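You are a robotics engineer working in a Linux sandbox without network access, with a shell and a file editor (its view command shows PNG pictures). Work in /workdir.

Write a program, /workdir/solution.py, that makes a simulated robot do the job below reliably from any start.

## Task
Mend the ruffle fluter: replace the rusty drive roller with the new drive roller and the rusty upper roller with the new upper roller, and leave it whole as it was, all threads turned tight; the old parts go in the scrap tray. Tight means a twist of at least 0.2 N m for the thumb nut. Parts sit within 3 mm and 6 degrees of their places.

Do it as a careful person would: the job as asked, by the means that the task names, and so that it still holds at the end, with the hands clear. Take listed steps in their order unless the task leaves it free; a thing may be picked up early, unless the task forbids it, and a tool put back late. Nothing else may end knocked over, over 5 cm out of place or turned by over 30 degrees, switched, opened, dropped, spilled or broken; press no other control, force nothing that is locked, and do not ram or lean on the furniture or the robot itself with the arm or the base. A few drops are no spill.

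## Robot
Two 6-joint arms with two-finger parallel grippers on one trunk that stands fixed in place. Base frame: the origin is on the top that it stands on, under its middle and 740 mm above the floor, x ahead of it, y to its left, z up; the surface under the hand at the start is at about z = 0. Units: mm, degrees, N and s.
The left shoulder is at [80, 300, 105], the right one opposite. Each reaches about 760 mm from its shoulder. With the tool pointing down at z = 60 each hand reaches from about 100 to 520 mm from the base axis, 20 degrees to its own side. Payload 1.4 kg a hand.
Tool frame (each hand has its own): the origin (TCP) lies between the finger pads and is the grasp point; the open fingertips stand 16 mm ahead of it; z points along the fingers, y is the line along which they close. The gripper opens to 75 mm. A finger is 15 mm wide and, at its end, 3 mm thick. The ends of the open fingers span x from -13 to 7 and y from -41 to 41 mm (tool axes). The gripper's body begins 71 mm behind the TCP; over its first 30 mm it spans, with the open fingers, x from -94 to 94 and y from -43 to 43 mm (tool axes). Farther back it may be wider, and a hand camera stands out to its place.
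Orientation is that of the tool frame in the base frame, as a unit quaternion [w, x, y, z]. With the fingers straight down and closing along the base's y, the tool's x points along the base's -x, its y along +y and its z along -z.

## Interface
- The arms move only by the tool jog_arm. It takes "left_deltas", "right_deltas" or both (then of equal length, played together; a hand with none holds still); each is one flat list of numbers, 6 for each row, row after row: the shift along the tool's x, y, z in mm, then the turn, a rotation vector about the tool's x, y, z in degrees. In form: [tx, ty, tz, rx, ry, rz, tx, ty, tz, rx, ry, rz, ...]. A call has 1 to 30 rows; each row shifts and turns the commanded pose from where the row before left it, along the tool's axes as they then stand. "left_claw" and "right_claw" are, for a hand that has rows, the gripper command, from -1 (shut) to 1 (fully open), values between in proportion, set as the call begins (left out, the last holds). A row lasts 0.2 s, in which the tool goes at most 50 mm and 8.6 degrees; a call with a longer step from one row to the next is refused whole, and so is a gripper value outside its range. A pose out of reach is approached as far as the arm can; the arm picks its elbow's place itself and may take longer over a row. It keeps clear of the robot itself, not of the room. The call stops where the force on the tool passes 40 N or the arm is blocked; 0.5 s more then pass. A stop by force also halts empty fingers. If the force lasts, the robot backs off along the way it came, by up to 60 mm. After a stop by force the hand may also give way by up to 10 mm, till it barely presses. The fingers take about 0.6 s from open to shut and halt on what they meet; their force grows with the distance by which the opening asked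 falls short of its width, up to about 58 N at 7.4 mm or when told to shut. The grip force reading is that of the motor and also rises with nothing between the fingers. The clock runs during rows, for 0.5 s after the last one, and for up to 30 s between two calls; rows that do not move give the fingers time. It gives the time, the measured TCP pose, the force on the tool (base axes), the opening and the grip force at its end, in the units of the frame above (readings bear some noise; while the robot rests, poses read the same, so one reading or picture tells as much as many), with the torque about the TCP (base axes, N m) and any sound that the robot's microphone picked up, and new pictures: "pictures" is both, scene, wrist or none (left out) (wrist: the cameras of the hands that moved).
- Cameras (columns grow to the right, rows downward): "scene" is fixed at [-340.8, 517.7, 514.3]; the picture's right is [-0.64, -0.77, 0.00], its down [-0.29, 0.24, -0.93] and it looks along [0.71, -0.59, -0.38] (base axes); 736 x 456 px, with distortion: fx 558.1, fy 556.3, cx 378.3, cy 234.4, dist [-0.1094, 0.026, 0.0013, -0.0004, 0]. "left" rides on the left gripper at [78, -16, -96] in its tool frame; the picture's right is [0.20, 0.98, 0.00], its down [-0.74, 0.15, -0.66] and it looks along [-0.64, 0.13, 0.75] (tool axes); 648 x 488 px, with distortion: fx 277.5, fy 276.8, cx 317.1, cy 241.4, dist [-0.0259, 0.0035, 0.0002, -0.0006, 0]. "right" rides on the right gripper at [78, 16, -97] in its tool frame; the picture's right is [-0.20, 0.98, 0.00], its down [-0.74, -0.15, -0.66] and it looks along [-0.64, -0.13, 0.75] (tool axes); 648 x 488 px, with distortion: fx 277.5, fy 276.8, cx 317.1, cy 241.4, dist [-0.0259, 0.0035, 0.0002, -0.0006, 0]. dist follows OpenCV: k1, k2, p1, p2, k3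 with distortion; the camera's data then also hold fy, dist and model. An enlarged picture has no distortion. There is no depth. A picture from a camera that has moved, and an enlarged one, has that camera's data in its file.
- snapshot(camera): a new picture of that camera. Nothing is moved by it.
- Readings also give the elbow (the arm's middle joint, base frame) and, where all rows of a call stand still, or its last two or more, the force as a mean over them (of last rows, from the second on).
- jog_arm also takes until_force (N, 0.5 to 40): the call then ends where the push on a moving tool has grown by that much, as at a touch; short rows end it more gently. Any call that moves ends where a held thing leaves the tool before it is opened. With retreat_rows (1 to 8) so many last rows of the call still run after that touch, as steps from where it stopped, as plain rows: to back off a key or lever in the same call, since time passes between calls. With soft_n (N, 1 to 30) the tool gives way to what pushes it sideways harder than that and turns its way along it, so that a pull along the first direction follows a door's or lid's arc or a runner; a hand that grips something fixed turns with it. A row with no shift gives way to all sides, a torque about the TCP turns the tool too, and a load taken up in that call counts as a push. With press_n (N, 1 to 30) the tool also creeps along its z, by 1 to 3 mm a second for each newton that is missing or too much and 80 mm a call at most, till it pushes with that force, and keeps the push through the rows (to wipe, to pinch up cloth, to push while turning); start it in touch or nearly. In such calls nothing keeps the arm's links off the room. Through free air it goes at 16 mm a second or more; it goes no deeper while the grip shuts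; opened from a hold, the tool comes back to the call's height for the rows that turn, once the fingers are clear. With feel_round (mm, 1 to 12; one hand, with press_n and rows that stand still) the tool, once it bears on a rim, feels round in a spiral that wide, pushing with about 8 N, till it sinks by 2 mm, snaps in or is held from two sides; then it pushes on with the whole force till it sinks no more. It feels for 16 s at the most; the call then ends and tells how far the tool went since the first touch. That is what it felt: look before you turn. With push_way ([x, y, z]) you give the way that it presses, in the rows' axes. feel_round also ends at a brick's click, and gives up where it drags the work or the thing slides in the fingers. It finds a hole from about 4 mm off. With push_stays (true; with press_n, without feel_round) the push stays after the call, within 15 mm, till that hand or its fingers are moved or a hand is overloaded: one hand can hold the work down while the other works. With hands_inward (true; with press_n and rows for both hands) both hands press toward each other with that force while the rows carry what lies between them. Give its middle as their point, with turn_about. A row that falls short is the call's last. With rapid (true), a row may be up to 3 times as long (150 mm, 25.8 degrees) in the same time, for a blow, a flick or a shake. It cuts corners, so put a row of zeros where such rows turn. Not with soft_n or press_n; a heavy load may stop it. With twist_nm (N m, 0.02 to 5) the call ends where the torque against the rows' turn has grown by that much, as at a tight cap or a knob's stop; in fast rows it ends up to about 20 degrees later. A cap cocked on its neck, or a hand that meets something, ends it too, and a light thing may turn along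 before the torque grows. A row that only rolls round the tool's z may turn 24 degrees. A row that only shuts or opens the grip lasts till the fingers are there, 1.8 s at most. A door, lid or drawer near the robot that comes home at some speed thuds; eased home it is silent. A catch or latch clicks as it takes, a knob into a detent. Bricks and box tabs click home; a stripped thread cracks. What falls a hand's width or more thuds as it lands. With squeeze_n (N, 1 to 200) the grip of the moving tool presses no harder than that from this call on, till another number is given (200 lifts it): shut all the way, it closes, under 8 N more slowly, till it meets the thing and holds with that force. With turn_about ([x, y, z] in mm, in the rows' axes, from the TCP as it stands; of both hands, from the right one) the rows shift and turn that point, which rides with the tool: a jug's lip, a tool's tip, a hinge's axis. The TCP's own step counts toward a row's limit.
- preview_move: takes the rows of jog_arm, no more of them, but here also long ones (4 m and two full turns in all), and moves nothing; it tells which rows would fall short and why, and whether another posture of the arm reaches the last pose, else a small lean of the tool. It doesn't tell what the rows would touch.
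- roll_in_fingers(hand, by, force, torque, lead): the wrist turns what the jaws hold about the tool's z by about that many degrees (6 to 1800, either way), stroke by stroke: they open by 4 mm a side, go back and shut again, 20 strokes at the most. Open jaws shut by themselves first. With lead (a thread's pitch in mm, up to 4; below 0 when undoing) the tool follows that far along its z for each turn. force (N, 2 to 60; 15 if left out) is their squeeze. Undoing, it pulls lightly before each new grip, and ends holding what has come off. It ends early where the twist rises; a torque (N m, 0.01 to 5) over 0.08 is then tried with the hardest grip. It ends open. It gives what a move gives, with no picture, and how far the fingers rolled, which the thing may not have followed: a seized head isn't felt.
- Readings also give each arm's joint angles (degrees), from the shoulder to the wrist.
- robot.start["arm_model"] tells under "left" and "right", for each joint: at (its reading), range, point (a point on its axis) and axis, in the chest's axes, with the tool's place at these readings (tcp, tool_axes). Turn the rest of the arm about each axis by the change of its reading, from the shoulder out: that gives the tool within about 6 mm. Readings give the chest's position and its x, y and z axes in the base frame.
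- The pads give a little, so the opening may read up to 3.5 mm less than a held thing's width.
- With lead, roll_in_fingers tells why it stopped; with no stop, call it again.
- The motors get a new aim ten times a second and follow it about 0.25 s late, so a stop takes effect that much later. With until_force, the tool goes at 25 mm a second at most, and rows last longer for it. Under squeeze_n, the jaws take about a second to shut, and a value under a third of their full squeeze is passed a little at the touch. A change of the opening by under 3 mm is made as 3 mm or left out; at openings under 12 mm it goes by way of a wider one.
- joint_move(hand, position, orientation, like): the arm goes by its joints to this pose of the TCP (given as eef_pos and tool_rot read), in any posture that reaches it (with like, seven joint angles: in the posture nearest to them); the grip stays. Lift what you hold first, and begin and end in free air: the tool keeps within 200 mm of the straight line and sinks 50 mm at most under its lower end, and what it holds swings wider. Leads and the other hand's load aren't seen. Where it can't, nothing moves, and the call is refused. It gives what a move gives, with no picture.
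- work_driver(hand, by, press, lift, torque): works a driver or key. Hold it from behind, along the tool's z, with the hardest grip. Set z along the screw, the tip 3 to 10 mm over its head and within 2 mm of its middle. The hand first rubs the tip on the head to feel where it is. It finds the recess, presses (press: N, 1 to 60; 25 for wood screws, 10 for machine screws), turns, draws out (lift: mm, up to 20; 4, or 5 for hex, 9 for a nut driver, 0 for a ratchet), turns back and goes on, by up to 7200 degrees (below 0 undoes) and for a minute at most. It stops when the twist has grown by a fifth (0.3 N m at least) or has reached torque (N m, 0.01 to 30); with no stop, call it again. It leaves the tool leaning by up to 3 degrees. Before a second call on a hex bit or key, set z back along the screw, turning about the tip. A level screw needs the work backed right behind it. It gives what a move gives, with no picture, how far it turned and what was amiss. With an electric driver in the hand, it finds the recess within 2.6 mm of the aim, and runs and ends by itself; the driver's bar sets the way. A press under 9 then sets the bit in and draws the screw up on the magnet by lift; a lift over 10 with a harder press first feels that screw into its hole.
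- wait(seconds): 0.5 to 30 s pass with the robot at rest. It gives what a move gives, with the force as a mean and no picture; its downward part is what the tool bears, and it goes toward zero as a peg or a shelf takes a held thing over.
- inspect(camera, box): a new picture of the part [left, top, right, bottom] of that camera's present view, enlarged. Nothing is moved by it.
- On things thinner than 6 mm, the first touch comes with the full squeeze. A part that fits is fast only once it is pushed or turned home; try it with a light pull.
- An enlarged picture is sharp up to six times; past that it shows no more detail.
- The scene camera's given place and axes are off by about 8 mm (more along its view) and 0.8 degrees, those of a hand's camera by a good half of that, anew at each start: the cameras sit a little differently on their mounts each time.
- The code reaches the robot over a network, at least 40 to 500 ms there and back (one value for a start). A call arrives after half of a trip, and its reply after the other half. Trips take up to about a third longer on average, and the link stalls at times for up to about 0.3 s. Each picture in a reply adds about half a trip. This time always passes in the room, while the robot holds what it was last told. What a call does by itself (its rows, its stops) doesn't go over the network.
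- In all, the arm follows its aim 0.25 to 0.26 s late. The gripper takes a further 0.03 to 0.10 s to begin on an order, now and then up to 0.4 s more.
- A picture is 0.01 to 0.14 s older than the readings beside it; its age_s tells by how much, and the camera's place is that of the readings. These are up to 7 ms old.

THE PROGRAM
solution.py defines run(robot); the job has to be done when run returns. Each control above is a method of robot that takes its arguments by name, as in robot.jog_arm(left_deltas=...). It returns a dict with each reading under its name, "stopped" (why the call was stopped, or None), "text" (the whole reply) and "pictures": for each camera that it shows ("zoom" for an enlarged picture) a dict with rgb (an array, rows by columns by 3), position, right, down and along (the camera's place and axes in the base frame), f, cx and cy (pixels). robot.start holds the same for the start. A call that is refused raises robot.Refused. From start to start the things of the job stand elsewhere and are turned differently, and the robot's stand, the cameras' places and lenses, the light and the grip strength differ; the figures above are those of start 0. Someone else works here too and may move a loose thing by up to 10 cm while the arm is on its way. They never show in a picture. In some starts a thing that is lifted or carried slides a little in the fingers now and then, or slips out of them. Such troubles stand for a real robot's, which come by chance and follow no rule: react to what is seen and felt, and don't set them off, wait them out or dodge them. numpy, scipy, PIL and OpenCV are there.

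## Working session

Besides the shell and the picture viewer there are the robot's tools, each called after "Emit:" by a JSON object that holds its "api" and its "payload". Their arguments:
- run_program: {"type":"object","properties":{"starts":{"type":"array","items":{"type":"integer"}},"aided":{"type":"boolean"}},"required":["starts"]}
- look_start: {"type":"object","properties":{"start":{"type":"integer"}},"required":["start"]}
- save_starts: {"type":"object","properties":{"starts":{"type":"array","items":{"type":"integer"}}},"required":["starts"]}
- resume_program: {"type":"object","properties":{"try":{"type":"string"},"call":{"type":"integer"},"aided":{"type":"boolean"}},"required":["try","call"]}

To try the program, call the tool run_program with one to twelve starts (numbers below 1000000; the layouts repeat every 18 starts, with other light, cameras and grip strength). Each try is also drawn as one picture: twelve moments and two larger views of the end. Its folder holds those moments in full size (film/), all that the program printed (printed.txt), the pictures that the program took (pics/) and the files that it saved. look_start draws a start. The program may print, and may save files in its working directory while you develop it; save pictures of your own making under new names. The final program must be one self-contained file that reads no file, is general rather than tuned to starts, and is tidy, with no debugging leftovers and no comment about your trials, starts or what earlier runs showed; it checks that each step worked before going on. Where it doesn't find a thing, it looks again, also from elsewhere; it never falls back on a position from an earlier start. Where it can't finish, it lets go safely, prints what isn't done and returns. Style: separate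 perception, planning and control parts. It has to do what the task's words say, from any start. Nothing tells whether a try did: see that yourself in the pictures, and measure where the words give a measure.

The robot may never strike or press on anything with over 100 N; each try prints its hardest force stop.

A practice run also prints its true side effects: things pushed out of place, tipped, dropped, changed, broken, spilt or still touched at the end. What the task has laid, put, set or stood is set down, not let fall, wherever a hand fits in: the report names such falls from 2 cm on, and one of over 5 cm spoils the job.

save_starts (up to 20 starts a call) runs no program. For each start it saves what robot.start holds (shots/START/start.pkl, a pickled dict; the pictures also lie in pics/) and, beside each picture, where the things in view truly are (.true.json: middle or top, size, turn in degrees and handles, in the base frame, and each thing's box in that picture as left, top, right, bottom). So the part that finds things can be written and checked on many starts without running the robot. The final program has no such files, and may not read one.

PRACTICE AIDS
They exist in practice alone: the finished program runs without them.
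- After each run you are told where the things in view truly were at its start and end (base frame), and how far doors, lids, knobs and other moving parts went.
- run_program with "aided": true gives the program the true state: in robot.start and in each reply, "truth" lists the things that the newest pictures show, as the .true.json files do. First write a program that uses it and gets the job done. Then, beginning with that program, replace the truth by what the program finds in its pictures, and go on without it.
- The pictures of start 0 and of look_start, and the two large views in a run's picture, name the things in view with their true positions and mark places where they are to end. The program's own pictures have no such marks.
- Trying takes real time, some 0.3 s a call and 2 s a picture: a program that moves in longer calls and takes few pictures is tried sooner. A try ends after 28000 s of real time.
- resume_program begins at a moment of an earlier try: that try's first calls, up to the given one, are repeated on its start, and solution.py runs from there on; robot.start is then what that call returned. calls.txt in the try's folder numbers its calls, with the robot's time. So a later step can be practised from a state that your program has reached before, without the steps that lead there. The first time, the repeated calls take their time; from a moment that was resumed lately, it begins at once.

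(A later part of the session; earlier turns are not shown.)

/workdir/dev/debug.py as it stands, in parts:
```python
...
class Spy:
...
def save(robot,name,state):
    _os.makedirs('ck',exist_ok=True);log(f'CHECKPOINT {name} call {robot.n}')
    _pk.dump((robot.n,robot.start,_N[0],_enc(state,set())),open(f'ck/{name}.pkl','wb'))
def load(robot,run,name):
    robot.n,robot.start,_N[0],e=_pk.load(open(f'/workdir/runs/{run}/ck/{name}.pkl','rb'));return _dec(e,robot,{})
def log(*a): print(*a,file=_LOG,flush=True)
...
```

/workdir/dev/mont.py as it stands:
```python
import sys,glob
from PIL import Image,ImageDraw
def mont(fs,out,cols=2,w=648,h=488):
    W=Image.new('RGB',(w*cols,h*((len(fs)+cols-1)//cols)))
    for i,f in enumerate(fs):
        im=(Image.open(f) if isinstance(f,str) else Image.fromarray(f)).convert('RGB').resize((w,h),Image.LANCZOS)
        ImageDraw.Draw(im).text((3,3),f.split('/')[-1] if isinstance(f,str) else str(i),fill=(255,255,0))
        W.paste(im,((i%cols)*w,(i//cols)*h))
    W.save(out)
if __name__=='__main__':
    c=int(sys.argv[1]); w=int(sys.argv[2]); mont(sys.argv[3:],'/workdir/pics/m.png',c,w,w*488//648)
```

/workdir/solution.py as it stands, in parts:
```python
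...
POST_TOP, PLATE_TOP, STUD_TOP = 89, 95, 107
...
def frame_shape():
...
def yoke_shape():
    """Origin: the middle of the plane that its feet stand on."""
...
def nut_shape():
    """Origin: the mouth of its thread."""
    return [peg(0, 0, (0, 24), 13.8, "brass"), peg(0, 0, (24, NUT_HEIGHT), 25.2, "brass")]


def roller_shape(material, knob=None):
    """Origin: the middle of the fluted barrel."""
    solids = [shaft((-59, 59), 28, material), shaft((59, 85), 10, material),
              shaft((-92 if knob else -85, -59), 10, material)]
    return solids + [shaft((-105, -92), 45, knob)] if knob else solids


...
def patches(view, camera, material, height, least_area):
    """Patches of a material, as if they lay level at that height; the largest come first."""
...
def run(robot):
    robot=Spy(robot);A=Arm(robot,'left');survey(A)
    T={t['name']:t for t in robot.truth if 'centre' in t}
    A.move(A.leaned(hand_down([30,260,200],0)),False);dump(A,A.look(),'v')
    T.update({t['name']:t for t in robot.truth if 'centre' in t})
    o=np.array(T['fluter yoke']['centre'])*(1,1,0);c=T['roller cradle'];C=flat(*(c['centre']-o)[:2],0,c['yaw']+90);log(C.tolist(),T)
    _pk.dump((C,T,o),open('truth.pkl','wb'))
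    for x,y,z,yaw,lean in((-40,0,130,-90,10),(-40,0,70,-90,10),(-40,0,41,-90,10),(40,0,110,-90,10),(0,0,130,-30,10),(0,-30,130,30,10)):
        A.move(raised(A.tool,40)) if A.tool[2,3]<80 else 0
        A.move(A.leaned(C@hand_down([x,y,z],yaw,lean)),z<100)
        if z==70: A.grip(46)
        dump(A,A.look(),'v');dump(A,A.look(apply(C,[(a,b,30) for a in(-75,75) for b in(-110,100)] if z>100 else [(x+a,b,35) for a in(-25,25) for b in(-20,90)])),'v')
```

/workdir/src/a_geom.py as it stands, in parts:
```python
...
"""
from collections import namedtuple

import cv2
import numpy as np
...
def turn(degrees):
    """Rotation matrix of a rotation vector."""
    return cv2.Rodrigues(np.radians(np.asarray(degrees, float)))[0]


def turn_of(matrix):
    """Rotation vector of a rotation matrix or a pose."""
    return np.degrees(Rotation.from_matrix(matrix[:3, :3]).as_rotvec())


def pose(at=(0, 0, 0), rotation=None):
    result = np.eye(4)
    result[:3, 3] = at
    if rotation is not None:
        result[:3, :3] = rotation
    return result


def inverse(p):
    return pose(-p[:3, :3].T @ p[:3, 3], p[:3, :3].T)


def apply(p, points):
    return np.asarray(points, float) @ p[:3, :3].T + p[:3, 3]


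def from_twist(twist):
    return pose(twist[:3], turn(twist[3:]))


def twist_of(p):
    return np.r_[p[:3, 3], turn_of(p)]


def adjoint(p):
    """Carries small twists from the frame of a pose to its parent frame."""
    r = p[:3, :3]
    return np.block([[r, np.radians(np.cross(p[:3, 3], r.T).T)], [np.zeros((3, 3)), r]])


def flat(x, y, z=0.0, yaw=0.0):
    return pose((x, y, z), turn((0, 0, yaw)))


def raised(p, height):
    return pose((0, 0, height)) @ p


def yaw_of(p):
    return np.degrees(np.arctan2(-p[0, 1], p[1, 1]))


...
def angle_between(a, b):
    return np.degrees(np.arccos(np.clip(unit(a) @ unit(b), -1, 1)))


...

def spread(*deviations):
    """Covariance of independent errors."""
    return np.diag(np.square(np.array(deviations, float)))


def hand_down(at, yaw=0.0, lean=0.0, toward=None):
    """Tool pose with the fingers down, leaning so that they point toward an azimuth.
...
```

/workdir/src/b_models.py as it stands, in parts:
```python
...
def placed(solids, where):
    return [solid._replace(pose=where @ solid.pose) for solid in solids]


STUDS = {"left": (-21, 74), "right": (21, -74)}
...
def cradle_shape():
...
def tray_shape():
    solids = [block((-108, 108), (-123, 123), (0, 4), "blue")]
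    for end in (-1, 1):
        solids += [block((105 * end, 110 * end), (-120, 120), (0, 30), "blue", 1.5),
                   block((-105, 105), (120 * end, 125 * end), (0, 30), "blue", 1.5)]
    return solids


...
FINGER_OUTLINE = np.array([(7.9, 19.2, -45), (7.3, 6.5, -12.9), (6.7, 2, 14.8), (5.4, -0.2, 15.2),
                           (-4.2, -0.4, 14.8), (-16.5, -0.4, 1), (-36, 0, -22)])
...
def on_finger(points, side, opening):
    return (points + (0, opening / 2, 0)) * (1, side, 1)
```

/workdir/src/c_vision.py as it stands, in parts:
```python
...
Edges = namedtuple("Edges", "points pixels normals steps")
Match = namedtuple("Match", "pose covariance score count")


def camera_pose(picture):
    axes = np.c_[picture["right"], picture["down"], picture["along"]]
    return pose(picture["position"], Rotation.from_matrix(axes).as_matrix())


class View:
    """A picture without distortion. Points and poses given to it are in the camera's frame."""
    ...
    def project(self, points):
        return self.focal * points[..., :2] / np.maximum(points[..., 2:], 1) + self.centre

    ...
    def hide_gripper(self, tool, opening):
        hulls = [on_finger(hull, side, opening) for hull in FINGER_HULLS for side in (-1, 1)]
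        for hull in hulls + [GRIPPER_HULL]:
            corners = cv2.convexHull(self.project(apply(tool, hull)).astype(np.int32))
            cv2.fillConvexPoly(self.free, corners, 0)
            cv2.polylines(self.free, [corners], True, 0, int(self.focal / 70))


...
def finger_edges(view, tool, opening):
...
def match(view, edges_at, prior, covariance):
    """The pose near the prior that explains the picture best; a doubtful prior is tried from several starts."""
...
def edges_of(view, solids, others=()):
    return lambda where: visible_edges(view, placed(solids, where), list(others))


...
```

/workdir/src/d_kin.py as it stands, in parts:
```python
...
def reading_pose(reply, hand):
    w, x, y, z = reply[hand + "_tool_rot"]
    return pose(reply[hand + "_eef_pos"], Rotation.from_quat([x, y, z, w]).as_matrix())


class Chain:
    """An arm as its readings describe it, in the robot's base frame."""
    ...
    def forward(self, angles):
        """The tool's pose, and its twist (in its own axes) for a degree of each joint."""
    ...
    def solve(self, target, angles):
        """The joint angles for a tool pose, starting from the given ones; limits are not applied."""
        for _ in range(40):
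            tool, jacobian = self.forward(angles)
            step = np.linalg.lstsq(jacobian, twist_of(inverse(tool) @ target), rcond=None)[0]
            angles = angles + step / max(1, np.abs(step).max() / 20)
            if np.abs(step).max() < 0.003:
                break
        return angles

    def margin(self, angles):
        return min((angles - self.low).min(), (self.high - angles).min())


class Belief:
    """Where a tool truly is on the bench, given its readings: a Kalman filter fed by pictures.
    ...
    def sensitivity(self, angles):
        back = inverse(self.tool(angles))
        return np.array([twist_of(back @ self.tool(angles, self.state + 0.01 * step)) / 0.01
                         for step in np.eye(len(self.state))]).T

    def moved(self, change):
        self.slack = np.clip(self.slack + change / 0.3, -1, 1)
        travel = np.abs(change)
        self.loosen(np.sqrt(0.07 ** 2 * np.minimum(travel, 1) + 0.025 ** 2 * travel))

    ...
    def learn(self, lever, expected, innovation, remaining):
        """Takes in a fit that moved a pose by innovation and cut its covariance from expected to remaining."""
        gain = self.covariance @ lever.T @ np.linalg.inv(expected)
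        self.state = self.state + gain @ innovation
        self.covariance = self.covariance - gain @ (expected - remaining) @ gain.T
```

```bash
cd /workdir && cp -r src src_v0 && git init -q . 2>/dev/null; printf 'runs/\nshots/\npics/\nstart0/\n*.pkl\n__pycache__/\nsrc_v0/\n' > .gitignore; python3 - <<'E'
s=open('src/d_kin.py').read()
s=s.replace('''                break
        return angles
''','''                break
        return (angles + 180) % 360 - 180
''')
open('src/d_kin.py','w').write(s)
E
cat > src/e_arm.py <<'E'


# ================================================================ control: one arm and its camera

class Trouble(Exception):
    """A step did not work."""


FRICTION_LAG = np.array([0.33, 0.66, 0.48, 0.58, 0.42, 0.44])
FULL_OPENING = 75.0
CRUISE_HEIGHT = 180


def rows_between(start, end, rapid):
    """The fewest rows for jog_arm that lead from one pose to another."""
    twist = twist_of(inverse(start) @ end)
    count = int(max(np.linalg.norm(twist[:3]) / 49, np.linalg.norm(twist[3:]) / (25 if rapid else 8.5))) + 1
    poses = [from_twist(twist * step / count) for step in range(count + 1)]
    return [twist_of(inverse(a) @ b) for a, b in zip(poses, poses[1:])]


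def line_between(start, end, stride):
    twist = twist_of(inverse(start) @ end)
    count = int(max(np.linalg.norm(twist[:3]) / stride, np.linalg.norm(twist[3:]) / 6)) + 1
    return [start @ from_twist(twist * step / count) for step in range(1, count + 1)]


class Arm:
    def __init__(self, robot, hand):
        self.robot, self.hand = robot, hand
        self.side = 1 if hand == "left" else -1
        self.chain = Chain(robot.start, hand)
        self.belief = Belief(self.chain, np.eye(4))
        self.angles = self.chain.rest.copy()
        self.note(robot.start)
        self.command = self.angles.copy()
        self.given_mount = inverse(camera_pose(robot.start["pictures"][hand])) @ reading_pose(robot.start, hand)
        self.mount = self.given_mount

    # ---- readings

    def note(self, reply):
        self.opening = reply[self.hand + "_opening"]
        self.torque = np.array(reply[self.hand + "_ft_torque"])
        self._read(reading_pose(reply, self.hand))
        return reply

    def _read(self, tool):
        angles = self.chain.solve(tool, self.angles)
        self.belief.moved(angles - self.angles)
        self.angles = angles

    @property
    def tool(self):
        return self.belief.tool(self.angles)

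    @property
    def camera(self):
        return self.tool @ inverse(self.mount)

    # ---- reach

    @property
    def foot(self):
        return apply(self.belief.robot_frame, self.chain.points[0])

    def bearing(self, point):
        """The azimuth of a point as seen from the arm's foot."""
        return np.degrees(np.arctan2(point[1] - self.foot[1], point[0] - self.foot[0]))

    def angles_for(self, target):
        return self.belief.angles(target, self.chain.rest)

    def reaches(self, target, margin=2.5):
        angles = self.angles_for(target)
        miss = np.abs(twist_of(inverse(self.belief.tool(angles)) @ target)).max()
        return self.chain.margin(angles) >= margin and miss < 0.1

    def leaned(self, target):
        """The target, leaning outward no more than the wrist needs to reach it."""
        bearing = np.radians(self.bearing(target[:3, 3]))
        for lean in range(0, 60, 2):
            rotation = turn(lean * np.array([np.sin(bearing), -np.cos(bearing), 0]))
            candidate = pose(target[:3, 3], rotation @ target[:3, :3])
            if self.reaches(candidate, 1.5):
                return candidate
        raise Trouble("a place is out of reach")

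    # ---- pictures

    def look(self, points=None):
        """A picture from the wrist, enlarged to the given bench points where there are any."""
        if points is None:
            picture = self.robot.snapshot(camera=self.hand)["pictures"][self.hand]
        else:
            picture = self.robot.inspect(camera=self.hand, box=self._box_round(points))["pictures"]["zoom"]
        self._read(camera_pose(picture) @ self.given_mount)
        view = View(picture)
        view.hide_gripper(self.mount, self.opening)
        return view

    def _box_round(self, points):
        wide = View(self.robot.start["pictures"][self.hand])
        pixels = np.clip(wide.project(apply(inverse(self.camera), points)), 0, wide.size)
        size = wide.size * np.clip((np.ptp(pixels, axis=0) / wide.size).max() * 1.1, 1 / 6, 1)
        corner = np.clip((pixels.min(0) + pixels.max(0) - size) / 2, 0, wide.size - size)
        return [int(value) for value in (*corner, *(corner + size))]

    def calibrate(self):
        """Finds how the camera sits on its mount from the outline of the fingers."""
        tips = [on_finger(FINGER_OUTLINE, side, self.opening + 30) for side in (-1, 1)]
        view = self.look(apply(self.tool, np.vstack(tips + [[(20, 0, 30)]])))
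        view.free[:] = 1
        lever = adjoint(inverse(self.given_mount))
        found = match(view, lambda tool: finger_edges(view, tool, self.opening), self.given_mount,
                      lever @ spread(3.5, 3.5, 5, 0.3, 0.3, 0.3) @ lever.T)
        if found.score > 0.7:
            self.mount = found.pose
        return found.score > 0.7

    def _lever(self, where):
        return -adjoint(inverse(where) @ self.tool) @ self.belief.sensitivity(self.angles)

    def fit(self, view, solids, where, looseness, others):
        """Fits solids near a bench pose, allowing for their looseness and for the doubt about the arm."""
        lever, to_camera = self._lever(where), inverse(self.camera)
        expected = lever @ self.belief.covariance @ lever.T + looseness
        found = match(view, edges_of(view, solids, placed(others, to_camera)), to_camera @ where, expected)
        return Sighting(found, where, lever, expected)

    def accept(self, sighting):
        """Corrects the belief by a fit, and returns the bench pose of what was fitted."""
        innovation = twist_of(inverse(sighting.where) @ self.camera @ sighting.match.pose)
        self.belief.learn(sighting.lever, sighting.expected, innovation, sighting.match.covariance)
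        return self.camera @ sighting.match.pose

    # ---- motion

    def jog(self, rows, **options):
        options[self.hand + "_deltas"] = [float(value) for row in rows for value in row]
        return self.note(self.robot.jog_arm(**options))

    def follow(self, path, **options):
        """Commands the joints through a path. Returns why it was stopped, if it was."""
        path = [np.clip(angles, self.chain.low + 0.6, self.chain.high - 0.6) for angles in path]
        tools = [self.chain.forward(angles)[0] for angles in [self.command, *path]]
        rows = [row for a, b in zip(tools, tools[1:]) for row in rows_between(a, b, options.get("rapid"))]
        for first in range(0, len(rows), 30):
            stopped = self.jog(rows[first:first + 30], **options)["stopped"]
            if stopped:
                self.command = self.angles.copy()
                return stopped
        self.command = path[-1]
        return None

    def _drag(self, path, touching=False, **options):
        """Takes the joints through a path, with the command running ahead of them by their friction.

        In free air, whatever else then lies between command and joints is put down to load or drift.
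        """
        commands, lead = [], self.command - self.angles
        for before, after in zip([self.angles, *path], path):
            lead = np.clip(lead + 3 * (after - before), -FRICTION_LAG, FRICTION_LAG)
            commands.append(after + lead)
        stopped = self.follow(commands, **options)
        if not touching and not stopped:
            self.command = self.angles + lead + np.clip(0.6 * (self.command - self.angles - lead), -0.3, 0.3)
        return stopped

    def _joint_path(self, poses, start):
        path = [start]
        for target in poses:
            path.append(self.belief.angles(target, path[-1]))
        return path[1:]

    def sweep(self, poses, **options):
        """Takes the tool through bench poses, one for each row."""
        return self._drag(self._joint_path(poses, self.angles), **options)

    def move(self, target, stride=12.0, **options):
        """Takes the tool along a line to a bench pose, so many mm in a row."""
        return self.sweep(line_between(self.tool, target, stride), **options)

    def travel(self, target):
        """Takes the tool to a bench pose: up, across above everything on the bench, and down."""
        here = self.tool
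        shift = twist_of(inverse(here) @ target)
        if np.linalg.norm(target[:2, 3] - here[:2, 3]) < 15 and np.linalg.norm(shift[3:]) < 20:
            return self.move(target, 20)
        up, over = (self.leaned(raised(end, max(0, CRUISE_HEIGHT - end[2, 3]))) for end in (here, target))
        path = self._joint_path(line_between(here, up, 25), self.angles)
        change = self.angles_for(over) - path[-1]
        count = int(np.abs(change / (4, 5, 6, 7, 7, 7.5)).max()) + 1
        path += [path[-1] + change * step / count for step in range(1, count + 1)]
        return self._drag(path + self._joint_path(line_between(over, target, 22), path[-1]))

    def nudge(self, motion):
        """Moves the command by a small motion in the bench frame, whatever holds the tool back."""
        return self.follow([self.belief.angles(motion @ self.belief.tool(self.command), self.command)])

    def relax(self):
        """Stops pressing on whatever the tool touches."""
        return self.follow([self.angles])

    def settle(self, target, within, tries=4):
        """Works the tool through the joints' friction onto a target in free air."""
        for _ in range(tries):
            shift = (target[:3, 3] - self.tool[:3, 3]) * (1, 1, 0.5)
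            if max(np.linalg.norm(shift), angle_of(inverse(self.tool) @ target) / 0.8) < within:
                return
            change = self.angles_for(target) - self.angles
            if np.abs(change).max() > 1.2:
                self.move(target)
            else:
                self.follow([self.command + 0.9 * change])
                self.command = self.angles + np.clip(self.command - self.angles, -1.8 * FRICTION_LAG, 1.8 * FRICTION_LAG)

    def grip(self, opening):
        claw = float(np.clip(2 * opening / FULL_OPENING - 1, -1, 1))
        self.jog([np.zeros(6)], **{self.hand + "_claw": claw})
E
python3 - <<'E'
s=open('/workdir/src/a_geom.py').read()
s=s.replace('''def pose(at=''','''def angle_of(matrix):
    return np.linalg.norm(turn_of(matrix))


def pose(at=''')
s=s.replace('''def spread(''','''def box_corners(low, high):
    return np.array([(x, y, z) for x in (low[0], high[0]) for y in (low[1], high[1]) for z in (low[2], high[2])], float)


def spread(''')
open('/workdir/src/a_geom.py','w').write(s)
s=open('/workdir/src/c_vision.py').read()
s=s.replace('''Match = namedtuple("Match", "pose covariance score count")
''','''Match = namedtuple("Match", "pose covariance score count")
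Sighting = namedtuple("Sighting", "match where lever expected")
''')
open('/workdir/src/c_vision.py','w').write(s)
E
cat > dev/t10.py <<'E'
from lib import *
class R: start=pickle.load(open('/workdir/shots/0/start.pkl','rb'))
arms=[Arm(R,'left'),Arm(R,'right')]
print(arms[0].chain.low,arms[0].chain.high,arms[0].foot)
def need(A,p,yaw,lo=0):
    for L in range(lo,50):
        if A.reaches(hand_down(p,yaw if yaw is not None else A.bearing(p),L),0): return L
    return -1
for fx,fy in((310,-100),(310,-50),(310,0),(310,50),(260,-100),(260,50)):
    o=[]
    for A in arms:
        s=A.side
        o.append((A.hand,'roller',[need(A,[fx,fy,z],-90*s) for z in(58,118)],'yoke',[need(A,[fx,fy,z],-90*s) for z in(115,140)],'nuts',[[need(A,[fx+x,fy+y,z],None) for z in(134,152)] for x,y in STUDS.values()]))
    print(fx,fy,o)
import time;t=time.time();[arms[0].reaches(hand_down([300,0,100],-90,10)) for i in range(10)];print((time.time()-t)/10)
E
cd dev; python3 t10.py
```

```text
[-148.  -88.    2.  -88.    2. -118.] [173. 118. 175.  88. 178. 118.] [ 60.2 299.9  64.1]
310 -100 [('left', 'roller', [5, 13], 'yoke', [13, 17], 'nuts', [[4, 7], [30, 32]]), ('right', 'roller', [0, 0], 'yoke', [0, 0], 'nuts', [[0, 2], [0, 0]])]
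310 -50 [('left', 'roller', [0, 5], 'yoke', [5, 10], 'nuts', [[0, 2], [21, 23]]), ('right', 'roller', [0, 0], 'yoke', [0, 0], 'nuts', [[4, 7], [0, 0]])]
310 0 [('left', 'roller', [0, 0], 'yoke', [0, 3], 'nuts', [[0, 0], [13, 16]]), ('right', 'roller', [0, 0], 'yoke', [0, 3], 'nuts', [[9, 12], [0, 2]])]
310 50 [('left', 'roller', [0, 0], 'yoke', [0, 0], 'nuts', [[0, 0], [7, 10]]), ('right', 'roller', [0, 6], 'yoke', [5, 10], 'nuts', [[17, 19], [2, 5]])]
260 -100 [('left', 'roller', [0, 8], 'yoke', [8, 12], 'nuts', [[0, 4], [25, 27]]), ('right', 'roller', [0, 0], 'yoke', [0, 0], 'nuts', [[0, 0], [0, 0]])]
260 50 [('left', 'roller', [0, 0], 'yoke', [0, 0], 'nuts', [[0, 0], [3, 6]]), ('right', 'roller', [0, 1], 'yoke', [1, 5], 'nuts', [[13, 15], [0, 2]])]
0.003104376792907715
```

```bash
cd /workdir && mv src/d_kin.py src/e_kin.py && mv src/e_arm.py src/g_arm.py && cat > src/d_scene.py <<'E'


# ================================================================ perception: the things of the job

HALF_TURN = flat(0, 0, 0, 180)


class Thing:
    """Something on the bench and where it is believed to be (None: not seen yet)."""
    material, top, least_area = "black", 0, 0

    def __init__(self, name, solids, home=None):
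        self.name, self.solids, self.home = name, solids, home
        self.holder, self.grip, self._pose = None, None, home
        corners = np.vstack([apply(solid.pose, box_corners(-solid.half, solid.half)) for solid in solids])
        self.low, self.high = corners.min(0), corners.max(0)

    @property
    def pose(self):
        return self.holder.tool @ self.grip if self.holder else self._pose

    def put(self, where):
        self.holder, self.grip, self._pose = None, None, where

    def corners(self, margin=0):
        return apply(self.pose, box_corners(self.low - margin, self.high + margin))

    def twins(self, where):
        """The poses that look the same."""
        return [where, where @ HALF_TURN]

    def misfit(self, goal):
        """How far it is from a pose: mm and degrees."""
        offset = min((inverse(twin) @ self.pose for twin in self.twins(goal)), key=angle_of)
        return np.linalg.norm(offset[:3, 3]), angle_of(offset)

    def guesses(self, patch):
        """Poses in which it may rest, given a patch of its colour."""
        return [flat(patch.x, patch.y, 0, patch.yaw)]


class Tray(Thing):
    material, top, least_area = "blue", 20, 12000

    def __init__(self):
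        super().__init__("scrap tray", tray_shape())

    def guesses(self, patch):
        return [flat(patch.x, patch.y, 0, patch.yaw + yaw) for yaw in (0, 90)]


class Cradle(Thing):
    material, top, least_area = "wood", 12, 6000

    def __init__(self):
        super().__init__("cradle", cradle_shape())

    def guesses(self, patch):
        return [flat(patch.x, patch.y, 0, patch.yaw + yaw) for yaw in (0, 90)]


class Yoke(Thing):
    material, top, least_area = "red", 15, 1200
    width, entry = 16, STUD_TOP - POST_TOP

    def __init__(self):
        super().__init__("yoke", yoke_shape(), flat(0, 0, POST_TOP))

    def grasps(self):
        """Tool poses that take it, in its own frame."""
        return [hand_down((0, 0, 18.5), 90, lean) @ pose((0, 0, -6)) for lean in (5, 10, 15, 20, 25)]


class Nut(Thing):
    material, top, least_area = "brass", 25, 200
    width, entry = 25.5, STUD_TOP - PLATE_TOP

    def __init__(self, side):
        super().__init__(side + " thumb nut", nut_shape(), flat(*STUDS[side], PLATE_TOP))

    def twins(self, where):
        return [where @ flat(0, 0, 0, yaw) for yaw in range(0, 360, 15)]

    def misfit(self, goal):
        return np.linalg.norm(self.pose[:3, 3] - goal[:3, 3]), angle_between(self.pose[:3, 2], goal[:3, 2])

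    def grasps(self):
        return [hand_down((0, 0, 29), 0, lean) @ pose((-0.5, 0, -10)) for lean in (3, 6, 9, 12, 15, 20)]


class Roller(Thing):
    top, least_area = 22, 1200
    width = 28

    def __init__(self, rusty, drive):
        self.material, self.drive = "rust" if rusty else "steel", drive
        knob = ("rusty knob" if rusty else "black") if drive else None
        name = ("rusty " if rusty else "new ") + ("drive roller" if drive else "upper roller")
        super().__init__(name, roller_shape(self.material, knob, None if rusty else "wood"),
                         flat(0, 0, 52 if drive else 80))
        self.entry = POST_TOP + self.width / 2 - self.home[2, 3]
        if not rusty:
            self.put(None)

    def twins(self, where):
        return [where] if self.drive else [where, where @ HALF_TURN]

    def misfit(self, goal):
        tilt = min(angle_between(self.pose[:3, 1], twin[:3, 1]) for twin in self.twins(goal))
        return np.linalg.norm(self.pose[:3, 3] - goal[:3, 3]), tilt

    def lying(self, place):
        """Its pose when it lies on the level surface at that place: the knob props one end up."""
        return place @ (pose((0, 0, 17.5), turn((-3.4, 0, 0))) if self.drive else pose((0, 0, 14)))

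    def guesses(self, patch):
        return [self.lying(flat(patch.x, patch.y, 0, patch.yaw + yaw)) for yaw in (0, 180)[:1 + self.drive]]

    def grasps(self):
        return [hand_down((0, 0, 0), yaw, lean) @ pose((0, 0, -6)) for lean in (10, 14, 18, 22) for yaw in (90, -90)]


class Scene:
    def __init__(self):
        self.frame = Thing("frame", frame_shape(), np.eye(4))
        self.tray, self.cradle, self.yoke = Tray(), Cradle(), Yoke()
        self.nuts = [Nut(side) for side in STUDS]
        self.rusty_drive, self.rusty_upper = Roller(True, True), Roller(True, False)
        self.new_drive, self.new_upper = Roller(False, True), Roller(False, False)
        self.things = [self.frame, self.tray, self.cradle, self.yoke, *self.nuts,
                       self.rusty_drive, self.rusty_upper, self.new_drive, self.new_upper]

    def seen(self):
        return [thing for thing in self.things if thing.pose is not None]

    def fluter(self):
        """The frame and the parts that sit in it."""
        return [thing for thing in self.seen() if thing.home is not None and not thing.holder
                and np.less(thing.misfit(thing.home), (8, 5)).all()]

    def solids(self, things):
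        return [solid for thing in things for solid in placed(thing.solids, thing.pose)]

    def solids_besides(self, things):
        return self.solids([thing for thing in self.seen() if thing not in things])


def looseness(where, shift, yaw, rise=0.3, tilt=0.2):
    """Covariance, in the frame of a bench pose, of a thing that can slide and turn on its support."""
    lever = adjoint(pose(rotation=where[:3, :3].T))
    return lever @ spread(shift, shift, rise, tilt, tilt, yaw) @ lever.T
E
cat > src/f_plan.py <<'E'


# ================================================================ planning: grips, strokes and free places

Plan = namedtuple("Plan", "arm grasp goal")
MAST_RADIUS, ARM_FOOT_RADIUS = 60, 70


def handiest(arm, poses, grasp, lift):
    """Of poses of a thing, the one where the arm holds it with the least turned wrist; None if out of reach."""
    def wrist_turn(where):
        tool = where @ grasp
        return abs((yaw_of(tool) - arm.bearing(tool[:3, 3]) + 180) % 360 - 180)

    for where in sorted(poses, key=wrist_turn)[:3]:
        if arm.reaches(where @ grasp) and arm.reaches(raised(where, lift) @ grasp):
            return where
    return None


def nearest_first(arms, *places):
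    return sorted(arms, key=lambda arm: max(np.linalg.norm(place[:2, 3] - arm.foot[:2]) for place in places))


def plan_transfer(arms, thing, goal):
    """Which arm takes a thing to a goal, and how: the nearer arm and the least lean come first."""
    def lift(where):
        return thing.entry + 6 if np.linalg.norm(where[:3, 3] - thing.home[:3, 3]) < 10 else 15

    for arm in nearest_first(arms, thing.pose, goal):
        for grasp in thing.grasps():
            start, end = (handiest(arm, thing.twins(where), grasp, lift(where)) for where in (thing.pose, goal))
            if start is not None and end is not None:
                return Plan(arm, inverse(thing.pose) @ start @ grasp, end @ inverse(start) @ thing.pose)
    raise Trouble(f"no hand can take the {thing.name} where it has to go")


def turned_about(axis, tool, degrees, rise=0.0):
    """A tool pose turned about the upright line through a point."""
    return flat(axis[0], axis[1], rise, degrees) @ flat(-axis[0], -axis[1]) @ tool


def stroke_limits(arm, axis, tool):
    """How far, clockwise and anticlockwise, the tool can swing about a stud."""
    limits = []
    for way in (-1, 1):
        degrees = 30
        while degrees < 90 and arm.reaches(turned_about(axis, tool, way * (degrees + 10))):
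            degrees += 10
        limits.append(way * degrees)
    return limits


def lookout(arm, point, aside=0.0, height=190):
    """A tool pose from which the camera has a bench point in the part of its view that the fingers leave free."""
    yaw = arm.bearing(point) + aside
    tool = arm.leaned(hand_down((point[0], point[1], height), yaw, 8))
    for _ in range(2):
        camera = tool @ inverse(arm.mount)
        ray = tool[:3, :3] @ turn((0, -19, 0))[:, 2]
        target = camera[:3, 3] + ray * (point[2] - camera[2, 3]) / ray[2]
        tool = arm.leaned(hand_down(tool[:3, 3] + (point - target) * (1, 1, 0), yaw, 8))
    return tool


def clearance(points, scene, arms, ignored):
    """The least gap, seen from above, between each point and the things or the robot."""
    robot = arms[0].belief.robot_frame
    gaps = [np.linalg.norm(points - robot[:2, 3], axis=1) - MAST_RADIUS]
    gaps += [np.linalg.norm(points - arm.foot[:2], axis=1) - ARM_FOOT_RADIUS for arm in arms]
    for thing in scene.seen():
        if thing is not ignored:
            outline_ = cv2.convexHull(thing.corners()[:, :2].astype(np.float32))
            gaps.append([-cv2.pointPolygonTest(outline_, (float(x), float(y)), True) for x, y in points])
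    return np.min(gaps, axis=0)


def parking_place(thing, scene, arms):
    """A free place on the robot's side of the fluter, level with the thing's place in it."""
    wish = np.array([-120, 1.8 * thing.home[1, 3]])
    rim = np.array([(x, y) for x in (thing.low[0], thing.high[0]) for y in np.linspace(thing.low[1], thing.high[1], 5)])
    places = wish + [(x, y) for x in range(-70, 41, 10) for y in range(-100, 101, 10)]
    gaps = clearance((places[:, None] + rim).reshape(-1, 2), scene, arms, thing).reshape(len(places), -1).min(1)
    return flat(*places[np.argmax(np.minimum(gaps, 35) - 0.2 * np.linalg.norm(places - wish, axis=1))])


def tray_place(roller, tray):
    """The rollers lie side by side in the tray, slanted so that the wrist has turn to spare."""
    along = tray.pose @ (HALF_TURN if abs(yaw_of(tray.pose)) > 90 else np.eye(4))
    return roller.lying(along @ flat(0, 0, 4, -15) @ (flat(-32, 10) if roller.drive else flat(32, 0)))
E
cat > src/h_job.py <<'E'


# ================================================================ control: the job

PITCH = 1.0
GOOD_FIT = 0.55
ATTEMPTS = 5
TIGHT_READING = 0.5


class Job:
    def __init__(self, robot):
        self.arms = [Arm(robot, "left"), Arm(robot, "right")]
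        self.scene = Scene()
        self.busy = None

    def steps(self):
        scene = self.scene
        return [("find the fluter, the tray and the new rollers", self.survey),
                *[(f"take off the {part.name}", partial(self.take_off, part)) for part in (*scene.nuts, scene.yoke)],
                *[(f"scrap the {part.name}", partial(self.scrap, part))
                  for part in (scene.rusty_upper, scene.rusty_drive)],
                *[(f"fit the {part.name}", partial(self.fit, part))
                  for part in (scene.new_drive, scene.new_upper, scene.yoke, *scene.nuts)],
                ("move the hands clear", partial(self.use, None))]

    # ---- sharing the bench

    def withdraw(self, arm):
        arm.travel(arm.leaned(arm.belief.robot_frame @ hand_down((270, 400 * arm.side, CRUISE_HEIGHT))))

    def use(self, arm):
        """One arm works at a time; the other waits at its side."""
        if self.busy not in (None, arm):
            self.withdraw(self.busy)
        self.busy = arm

    # ---- looking

    def anchor(self, arm, view=None):
        """Corrects the arm's belief by the sight of the bolted-down fluter."""
        parts = self.scene.fluter()
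        sighting = arm.fit(view or arm.look(), self.scene.solids(parts), np.eye(4), spread(*[0.05] * 6),
                           self.scene.solids_besides(parts))
        if sighting.match.score < GOOD_FIT:
            return False
        arm.accept(sighting)
        return True

    def spot(self, arm, thing, shift=3.0, yaw=2.0, rise=0.3, tilt=0.2, view=None):
        """Looks at a thing where it is believed to rest. Tells whether it is there."""
        sighting = arm.fit(view or arm.look(thing.corners(4 + shift)), thing.solids, thing.pose,
                           looseness(thing.pose, shift, yaw, rise, tilt), self.scene.solids_besides([thing]))
        if sighting.match.score < GOOD_FIT:
            return False
        thing.put(arm.accept(sighting))
        return True

    def gauge(self, arm, thing, view=None):
        """Measures how a held thing lies between the fingers."""
        view = view or arm.look(thing.corners(5))
        lever = adjoint(inverse(thing.grip) @ pose((0, 0, 8)))
        others = placed(self.scene.solids_besides([thing]), inverse(arm.camera))
        found = match(view, edges_of(view, thing.solids, others), arm.mount @ thing.grip,
                      lever @ spread(2.5, 0.6, 2.5, 0.6, 3, 0.6) @ lever.T)
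        if found.score >= GOOD_FIT:
            thing.grip = inverse(arm.mount) @ found.pose
        return found.score >= GOOD_FIT

    def sight(self, arm, thing):
        """Tries the patches of its colour in the present view for a thing."""
        view, others = arm.look(), self.scene.solids_besides([thing])
        size = np.linalg.norm(thing.high - thing.low)
        sightings = [arm.fit(view, thing.solids, guess, looseness(guess, 0.05 * size + 3, 5), others)
                     for patch in patches(view, arm.camera, thing.material, thing.top, thing.least_area)[:3]
                     for guess in thing.guesses(patch)]
        best = max(sightings, key=lambda sighting: sighting.match.score, default=None)
        if best is None or best.match.score < 0.65:
            return False
        thing.put(arm.accept(best))
        return True

    def search(self, thing, near):
        """Looks for a thing from one place after another, round a bench point."""
        for offset, aside in [((0, 0), 0), ((-70, 0), 30), ((70, 0), -30), ((0, 110), 0), ((0, -110), 0)]:
            point = np.array([near[0] + offset[0], near[1] + offset[1], 20])
            arm = nearest_first(self.arms, pose(point))[0]
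            self.use(arm)
            arm.travel(lookout(arm, point, aside))
            if self.sight(arm, thing):
                return arm
        raise Trouble(f"the {thing.name} is not to be seen")

    def find_fluter(self, arm):
        """Ties an arm's belief to the bench."""
        for x, y, toward in ((290, 20, -45), (250, 100, -20), (250, -60, -70), (330, 60, -70)):
            arm.belief = Belief(arm.chain, np.eye(4))
            arm.travel(arm.leaned(hand_down((x, y * arm.side, 200), 0, 15, toward * arm.side)))
            view = arm.look()
            for patch in patches(view, arm.camera, "red", POST_TOP + 16, 800)[:3]:
                arm.belief = Belief(arm.chain, flat(patch.x, patch.y, 0, patch.yaw))
                if self.anchor(arm, view):
                    return
        arm.belief = Belief(arm.chain, np.eye(4))
        raise Trouble("the fluter is not to be seen")

    def find_new_rollers(self, near):
        scene = self.scene
        arm = self.search(scene.cradle, near)
        view, rollers = arm.look(scene.cradle.corners(10)), (scene.new_drive, scene.new_upper)
        sightings = []
        for cradle in scene.cradle.twins(scene.cradle.pose):
            for twin in (np.eye(4), HALF_TURN):
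                places = [cradle @ flat(x, 0, 35) @ twin for x in (-40, 40)]
                solids = [solid for roller, place in zip(rollers, places) for solid in placed(roller.solids, place)]
                sighting = arm.fit(view, solids, np.eye(4), spread(*[0.05] * 6), scene.solids([scene.cradle]))
                sightings.append((sighting.match.score, places))
        for roller, place in zip(rollers, max(sightings, key=lambda pair: pair[0])[1]):
            roller.put(place)

    def survey(self):
        for arm in self.arms:
            if not arm.calibrate():
                self.withdraw(arm)
                arm.calibrate()
            self.withdraw(arm)
        for arm in self.arms:
            self.use(arm)
            self.find_fluter(arm)
            for yaw in (-10, -80):
                arm.travel(arm.leaned(hand_down((0, 30 * arm.side, 185), yaw * arm.side)))
                self.anchor(arm)
            if arm.side > 0:
                self.find_new_rollers((0, 280))
        self.search(self.scene.tray, (0, -280))

    # ---- handling

    def check_held(self, arm, thing):
        if abs(arm.opening - thing.width) > 4:
            thing.put(thing.pose)
            raise Trouble(f"the {thing.name} is not in the hand")

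    def close_on(self, arm, thing):
        arm.grip(0)
        thing.holder, thing.grip = arm, inverse(arm.tool) @ thing.pose
        self.check_held(arm, thing)

    def reach_for(self, thing, goal):
        """Brings the open fingers round a thing. Returns the plan for taking it to the goal."""
        plan = plan_transfer(self.arms, thing, goal)
        arm, mounted = plan.arm, thing in self.scene.fluter()
        self.use(arm)
        arm.grip(thing.width + 20)
        for height in (max(45, 25 + thing.entry * mounted), 0):
            target = raised(thing.pose @ plan.grasp, height)
            arm.travel(arm.leaned(target)) if height else arm.move(target)
            if mounted:
                self.anchor(arm)
            if not self.spot(arm, thing, *((0.7, 0.3) if mounted else (5, 3) if height else (2, 1))):
                raise Trouble(f"the {thing.name} is not where it was")
        arm.settle(thing.pose @ plan.grasp, 1.5)
        return plan

    def lift(self, arm, thing, height):
        arm.move(raised(arm.tool, height), 8)
        self.check_held(arm, thing)

    def carry(self, arm, thing, where):
        arm.travel(where @ inverse(thing.grip))
        self.check_held(arm, thing)

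    def let_go(self, arm, thing, height=45):
        arm.relax()
        thing.put(thing.pose)
        arm.grip(thing.width + 18)
        arm.move(arm.leaned(raised(arm.tool, height)), 15)

    def set_down(self, arm, thing, goal):
        """Lowers a held thing till its support stops it, and lets go."""
        self.carry(arm, thing, raised(goal, 18))
        self.gauge(arm, thing)
        for depth in (7, 13, 19):
            arm.move(raised(goal, -depth) @ inverse(thing.grip), 5, touching=True)
            if thing.pose[2, 3] > goal[2, 3] - depth + 4:
                break
        self.check_held(arm, thing)
        self.let_go(arm, thing)
        thing.put(goal)
        if not self.spot(arm, thing, 5, 3):
            raise Trouble(f"the {thing.name} is not where it was set down")

    def seat(self, arm, thing, goal, tolerance):
        """Brings a held part over its place in the fluter and eases it in."""
        above = raised(goal, thing.entry + 5 - (goal[2, 3] - thing.home[2, 3]))
        self.carry(arm, thing, raised(above, 8))
        for _ in range(ATTEMPTS):
            self.anchor(arm)
            self.gauge(arm, thing)
            arm.move(above @ inverse(thing.grip))
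            arm.settle(above @ inverse(thing.grip), 0.8)
            for radius in (0, 2.0, 3.5):
                top = thing.pose[2, 3] - goal[2, 3]
                if radius:
                    angles = np.linspace(0, 3 * np.pi, 13)
                    path = [flat(radius * np.cos(a), radius * np.sin(a), top - 7) @ goal for a in angles]
                    arm.sweep([where @ inverse(thing.grip) for where in path], touching=True)
                    top = thing.pose[2, 3] - goal[2, 3]
                while top > tolerance:
                    depth = max(top - 11, -5)
                    arm.move(raised(goal, depth) @ inverse(thing.grip), 3.5, touching=True)
                    top, before = thing.pose[2, 3] - goal[2, 3], top
                    if top > before - 2 or top > depth + 6:
                        break
                self.check_held(arm, thing)
                if top <= tolerance:
                    return
            arm.move(raised(above, 3) @ inverse(thing.grip), 8)
        raise Trouble(f"the {thing.name} does not go into its place")

    # ---- thumb nuts

    def swing(self, arm, nut, tool, start, end, rise, **options):
        """Swings the tool about the nut's stud from one angle to another."""
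        count = int(abs(end - start) / 15) + 1
        poses = [turned_about(nut.home[:2, 3], tool, angle, rise) for angle in np.linspace(start, end, count + 1)[1:]]
        return arm.sweep(poses, rapid=True, **options)

    def regrip(self, arm, nut, tool, start, end, look):
        """Lets go of a nut on its stud and swings back for another stroke; tool is the grasp at its seat."""
        arm.grip(nut.width + 19)
        self.swing(arm, nut, tool, start, end, nut.pose[2, 3] - PLATE_TOP)
        if look:
            self.anchor(arm)
            if not self.spot(arm, nut, 0.2, 0.1, 1.0):
                raise Trouble(f"the {nut.name} is not on its stud")
        arm.settle(turned_about(nut.home[:2, 3], tool, end, nut.pose[2, 3] - PLATE_TOP), 3, 2)
        arm.grip(0)
        if abs(arm.opening - nut.width) > 3:
            raise Trouble(f"the fingers missed the {nut.name}")

    def unscrew(self, arm, nut, grasp):
        """Turns a nut till a light pull lifts it off its thread. Ends holding it."""
        tool = pose(nut.home[:3, 3], nut.pose[:3, :3]) @ grasp
        low, high = stroke_limits(arm, nut.home[:2, 3], tool)
        arm.grip(0)
        start = 0
        for stroke in range(40):
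            height, before = nut.pose[2, 3] - PLATE_TOP, arm.tool[2, 3]
            self.swing(arm, nut, tool, start, high, height + 5, touching=True)
            if arm.tool[2, 3] - before > 2.5:
                arm.nudge(pose((0, 0, 8)))
                if arm.tool[2, 3] - before > 7.5:
                    nut.holder, nut.grip = arm, inverse(grasp)
                    return self.check_held(arm, nut)
                arm.nudge(pose((0, 0, -12)))
            nut.put(raised(nut.pose, PITCH * (high - start) / 360))
            start = low
            self.regrip(arm, nut, tool, high, low, stroke % 4 == 0)
        raise Trouble(f"the {nut.name} does not come off")

    def tighten(self, arm, nut):
        """Turns a gripped nut on by small steps. Tells whether the twist shows that it is tight."""
        for _ in range(14):
            arm.nudge(turned_about(nut.home[:2, 3], np.eye(4), -1.5))
            if arm.torque[2] >= TIGHT_READING:
                return True
        return False

    def screw_down(self, arm, nut):
        """Runs a held nut, which rests on the start of its thread, down and tightens it."""
        tool = nut.home @ flat(0, 0, 0, yaw_of(nut.pose)) @ inverse(nut.grip)
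        nut.put(nut.home @ flat(0, 0, 6, yaw_of(nut.pose)))
        low, high = stroke_limits(arm, nut.home[:2, 3], tool)
        start = 0
        for stroke in range(40):
            height = nut.pose[2, 3] - PLATE_TOP
            stopped = self.swing(arm, nut, tool, start, low, height - 4, touching=True, twist_nm=0.25)
            if stopped and self.tighten(arm, nut):
                nut.put(nut.home)
                return self.let_go(arm, nut)
            end = (yaw_of(arm.tool) - yaw_of(tool) + 180) % 360 - 180
            nut.put(raised(nut.pose, -min(height, PITCH * (start - end) / 360)))
            start = high
            self.regrip(arm, nut, tool, end, high, stroke % 4 == 0)
        raise Trouble(f"the {nut.name} does not get tight")

    # ---- steps

    def take_out(self, thing, goal):
        plan = self.reach_for(thing, goal)
        if isinstance(thing, Nut):
            self.unscrew(plan.arm, thing, plan.grasp)
        else:
            self.close_on(plan.arm, thing)
        self.lift(plan.arm, thing, thing.home[2, 3] + thing.entry + 8 - thing.pose[2, 3])
        self.set_down(plan.arm, thing, plan.goal)

    def take_off(self, part):
        self.take_out(part, parking_place(part, self.scene, self.arms))

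    def scrap(self, roller):
        self.take_out(roller, tray_place(roller, self.scene.tray))

    def fit(self, part):
        plan = self.reach_for(part, part.home)
        arm = plan.arm
        self.close_on(arm, part)
        self.lift(arm, part, 20)
        self.gauge(arm, part)
        if isinstance(part, Nut):
            self.seat(arm, part, raised(plan.goal, 6), 2.5)
            self.screw_down(arm, part)
        else:
            self.seat(arm, part, plan.goal, 2.0)
            self.let_go(arm, part, 25 + part.entry)
            part.put(plan.goal)
        self.anchor(arm)
        if not self.spot(arm, part, 1, 0.5, 1.0, 0.7) or np.greater(part.misfit(part.home), (2.5, 2.5)).any():
            raise Trouble(f"the {part.name} does not sit in its place")
E
cat > src/z_run.py <<'E'


def run(robot):
    job = Job(robot)
    steps = job.steps()
    for index, (_, step) in enumerate(steps):
        try:
            step()
        except (Trouble, robot.Refused) as trouble:
            print(f"Stopped: {trouble}. Not done: " + "; ".join(name for name, _ in steps[index:]) + ".")
            return
    print("The fluter is mended and the rusty rollers are in the scrap tray.")
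E
python3 - <<'E'
s=open('/workdir/src/a_geom.py').read()
s=s.replace('from collections import namedtuple\n','from collections import namedtuple\nfrom functools import partial\n')
open('/workdir/src/a_geom.py','w').write(s)
E
cat > dev/job.py <<'E'

# ---- development runner
_DEPTH=[0]
def _short(a):
    if isinstance(a,(Arm,)): return a.hand
    if isinstance(a,Thing): return a.name
    if isinstance(a,np.ndarray): return str(twist_of(a).round(1).tolist()) if a.shape==(4,4) else str(a.round(1).tolist())
    if isinstance(a,float): return f'{a:.1f}'
    if isinstance(a,(View,)): return 'view'
    if isinstance(a,tuple): return '('+','.join(_short(x) for x in a)+')'
    return str(a)
_ORG=[None]
def _truth(job,th):
    r=job.arms[0].robot;T=getattr(r,'truth',None)
    if not T or th.pose is None: return ''
    if _ORG[0] is None: _ORG[0]=_origin(job)
    key={'yoke':'fluter yoke','cradle':'roller cradle'}.get(th.name,'thumb nut' if 'nut' in th.name else th.name)
    c=apply(th.pose,(th.low+th.high)/2)+_ORG[0]
    c=[(np.linalg.norm(c-t['centre']),(c-t['centre']).round(1).tolist(),t['tilt']) for t in T if t['name']==key and 'centre' in t]
    return f' err{min(c)[1]} tilt{min(c)[2]}' if c else ' (no truth)'
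def _origin(job):
    o=inverse(job.arms[0].belief.robot_frame)[:3,3];return np.array([260 if o[0]<285 else 310,50*round(o[1]/50),0])
def _wrap(name):
    f=getattr(Job,name)
    def g(self,*a,**k):
        quiet=name in('anchor','spot','gauge','check_held','swing','use','sight')
        if not quiet: log('>'*(_DEPTH[0]+1),name,*map(_short,a))
        _DEPTH[0]+=1
        try: o=f(self,*a,**k)
        except Trouble as e:
            log('!!',name,e);raise
        finally: _DEPTH[0]-=1
        th=[x for x in a if isinstance(x,Thing)]
        if name in('spot','gauge','sight','seat') and th: log('  =',name,th[0].name,_short(o),_short(th[0].pose),_truth(self,th[0]),('grip '+_short(th[0].grip)) if th[0].holder else '')
        return o
    setattr(Job,name,g)
for _n,_f in list(Job.__dict__.items()):
    if callable(_f) and not _n.startswith('_') and _n!='steps': _wrap(_n)
_steps=Job.steps
def run_dev(robot,resume=None,until=99):
    robot=Spy(robot);first=0;job=None
    if resume: job,first=load(robot,*resume)
    init=Job.__init__
    def steps(self):
        def mk(i,step):
            def go():
                if i<first or i>until: return
                save(robot,str(i),(self,i));step()
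            return go
        return [(n,mk(i,s)) for i,(n,s) in enumerate(_steps(self))]
    Job.steps=steps
    if job is not None:
        def init(self,r): self.__dict__=job.__dict__
        Job.__init__=init
    _run(robot)
_run=run
def run(robot): run_dev(robot,RESUME,UNTIL)
E
cat > dev/mk.sh <<'E'
#!/bin/bash
# usage: mk.sh [run step [until]] ; EXP=file adds an experiment
cd /workdir; cat src/*.py dev/debug.py dev/job.py > solution.py
if [ -n "$1" ] && [ "$1" != - ]; then echo "RESUME=('$1','$2')" >> solution.py; grep "CHECKPOINT $2 " runs/$1/log.txt; else echo "RESUME=None" >> solution.py; fi
echo "UNTIL=${3:-99}" >> solution.py
[ -n "$EXP" ] && cat dev/$EXP >> solution.py
python3 -m py_compile solution.py; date
E
cat > dev/t11.py <<'E'
from lib import *
import time
class R: start=pickle.load(open('/workdir/shots/0/start.pkl','rb'))
for s in range(18):
    import json
    T={}
    for f in glob.glob(f'/workdir/shots/{s}/pics/*.true.json'):
        for t in json.load(open(f)):
            if 'centre' in t:T[t['name']]=t
    if 'fluter yoke' not in T or 'roller cradle' not in T: print(s,'?');continue
    o=np.array(T['fluter yoke']['centre'])*(1,1,0);J=Job(R);S=J.scene
    for A in J.arms: A.belief=Belief(A.chain,flat(*o))
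    c=T['roller cradle'];S.cradle.put(flat(*(c['centre']-o)[:2],0,c['yaw']+90));S.tray.put(flat(0,-290))
    S.new_drive.put(S.cradle.pose@flat(-40,0,35));S.new_upper.put(S.cradle.pose@flat(40,0,35))
    out=[];t=time.time()
    def do(th,g):
        try: p=plan_transfer(J.arms,th,g)
        except Trouble: out.append('FAIL');th.put(g);return
        th.put(p.goal);out.append(f"{p.arm.hand[0]}{angle_between(p.grasp[:3,2],-np.eye(3)[2]):.0f}"+(str(g[:2,3].astype(int).tolist()) if g[2,3]==0 else ''))
    for th in(*S.nuts,S.yoke): do(th,parking_place(th,S,J.arms))
    for th in(S.rusty_upper,S.rusty_drive): do(th,tray_place(th,S.tray))
    for th in(S.new_drive,S.new_upper,S.yoke,*S.nuts): do(th,th.home)
    lk=[lookout(A,np.array([0,280*A.side,20.])) for A in J.arms]
    print(s,o[:2],*out,round(time.time()-t,1),[(l[:3,3]+o).round().tolist() for l in lk])
E
cd dev; python3 t11.py
```

```text
0 ?
1 ?
2 ?
3 ?
4 ?
5 ?
6 ?
7 ?
8 ?
9 ?
10 ?
11 ?
12 ?
13 ?
14 ?
15 ?
16 ?
17 ?
```

```bash
cd /workdir/dev && head -c 300 ../shots/0/pics/000_scene.true.json; ls ../shots/0 ../shots/0/pics; sed -i "s#f'/workdir/shots/{s}/pics/\*.true.json'#f'/workdir/shots/{s}/**/*.true.json',recursive=True#; s#for t in json.load(open(f)):#for t in (lambda d:d if isinstance(d,list) else d['things'])(json.load(open(f))):#" t11.py; python3 t11.py
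```

```text
{"time_s": 0.0, "things": [{"name": "new drive roller", "centre": [200.0, 175.0, 35.0], "size": [46.0, 46.0, 190.0], "yaw": 168.0, "tilt": 90, "foot_top_z": [9.0, 61.0], "box": [304, 341, 385, 386]}, {"name": "new upper roller", "centre": [280.0, 168.0, 35.0], "size": [28.0, 28.0, 170.0], "yaw": 168../shots/0:
pics
start.pkl

../shots/0/pics:
000_left.json
000_left.png
000_left.true.json
000_right.json
000_right.png
000_right.true.json
000_scene.json
000_scene.png
000_scene.true.json
0 [ 310. -100.] r6[-120, 133] r3[-120, -113] r5[-120, 10] r10 r10 l14 l14 r5 r6 r3 0.4 [[282.0, 211.0, 190.0], [269.0, -383.0, 190.0]]
1 [310. -50.] l6[-120, 133] r3[-120, -113] r5[-120, 10] r10 r10 l10 l10 r5 l6 r3 0.3 [[277.0, 256.0, 190.0], [270.0, -341.0, 190.0]]
2 [ 310. -100.] r6[-120, 133] r3[-120, -113] r5[-120, 10] r10 r10 l14 l14 r5 r6 r3 0.4 [[282.0, 211.0, 190.0], [269.0, -383.0, 190.0]]
3 [310. -50.] l6[-120, 93] r3[-120, -113] r5[-120, -10] r10 r10 l10 l10 r5 l6 r3 0.3 [[277.0, 256.0, 190.0], [270.0, -341.0, 190.0]]
4 [310.  50.] l3[-120, 133] r9[-120, -113] l5[-120, 10] r10 r10 l10 l10 l5 l3 r9 0.4 [[270.0, 342.0, 190.0], [277.0, -255.0, 190.0]]
5 [260. -50.] l3[-120, 133] r3[-120, -113] r5[-120, 10] r10 r10 l10 l10 r5 l3 r3 0.3 [[229.0, 258.0, 190.0], [214.0, -338.0, 190.0]]
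6 [310.   0.] l3[-120, 133] r3[-120, -113] l5[-120, 10] r10 r10 l10 l10 l5 l3 r3 0.3 [[273.0, 299.0, 190.0], [273.0, -298.0, 190.0]]
7 [260.   0.] l3[-120, 133] r3[-120, -113] l5[-120, 10] r10 r10 l10 l10 l5 l3 r3 0.3 [[217.0, 300.0, 190.0], [217.0, -299.0, 190.0]]
8 [310.   0.] l3[-120, 133] r3[-120, -113] l5[-120, 10] r10 r10 l10 l10 l5 l3 r3 0.3 [[273.0, 299.0, 190.0], [273.0, -298.0, 190.0]]
9 [310.   0.] l3[-160, 103] r3[-120, -113] l5[-100, 0] r10 r10 l10 l10 l5 l3 r3 0.3 [[273.0, 299.0, 190.0], [273.0, -298.0, 190.0]]
10 [260.  50.] l3[-120, 133] r3[-120, -113] l5[-120, 10] r10 r10 l10 l10 l5 l3 r3 0.3 [[213.0, 339.0, 190.0], [229.0, -257.0, 190.0]]
11 [310.   0.] l3[-120, 133] r3[-120, -113] l5[-120, 10] r10 r10 l10 l10 l5 l3 r3 0.3 [[273.0, 299.0, 190.0], [273.0, -298.0, 190.0]]
12 [260.  50.] l3[-120, 133] r3[-120, -113] l5[-120, 10] r10 r10 l10 l10 l5 l3 r3 0.3 [[213.0, 339.0, 190.0], [229.0, -257.0, 190.0]]
13 [310.   0.] l3[-120, 133] r3[-120, -113] l5[-120, 10] r10 r10 l10 l10 l5 l3 r3 0.3 [[273.0, 299.0, 190.0], [273.0, -298.0, 190.0]]
14 [310.   0.] l3[-120, 113] r3[-120, -113] l5[-120, 0] r10 r10 l10 l10 l5 l3 r3 0.3 [[273.0, 299.0, 190.0], [273.0, -298.0, 190.0]]
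15 [310.  50.] l3[-120, 133] r9[-120, -113] l5[-120, 10] r10 r10 l10 l10 l5 l3 r9 0.4 [[270.0, 342.0, 190.0], [277.0, -255.0, 190.0]]
16 [ 260. -100.] r3[-120, 133] r3[-110, -113] r5[-120, 10] r10 r10 l10 l10 r5 r3 r3 0.3 [[235.0, 214.0, 190.0], [219.0, -380.0, 190.0]]
17 [310.   0.] l3[-120, 133] r3[-120, -113] l5[-120, 10] r10 r10 l10 l10 l5 l3 r3 0.3 [[273.0, 299.0, 190.0], [273.0, -298.0, 190.0]]
```

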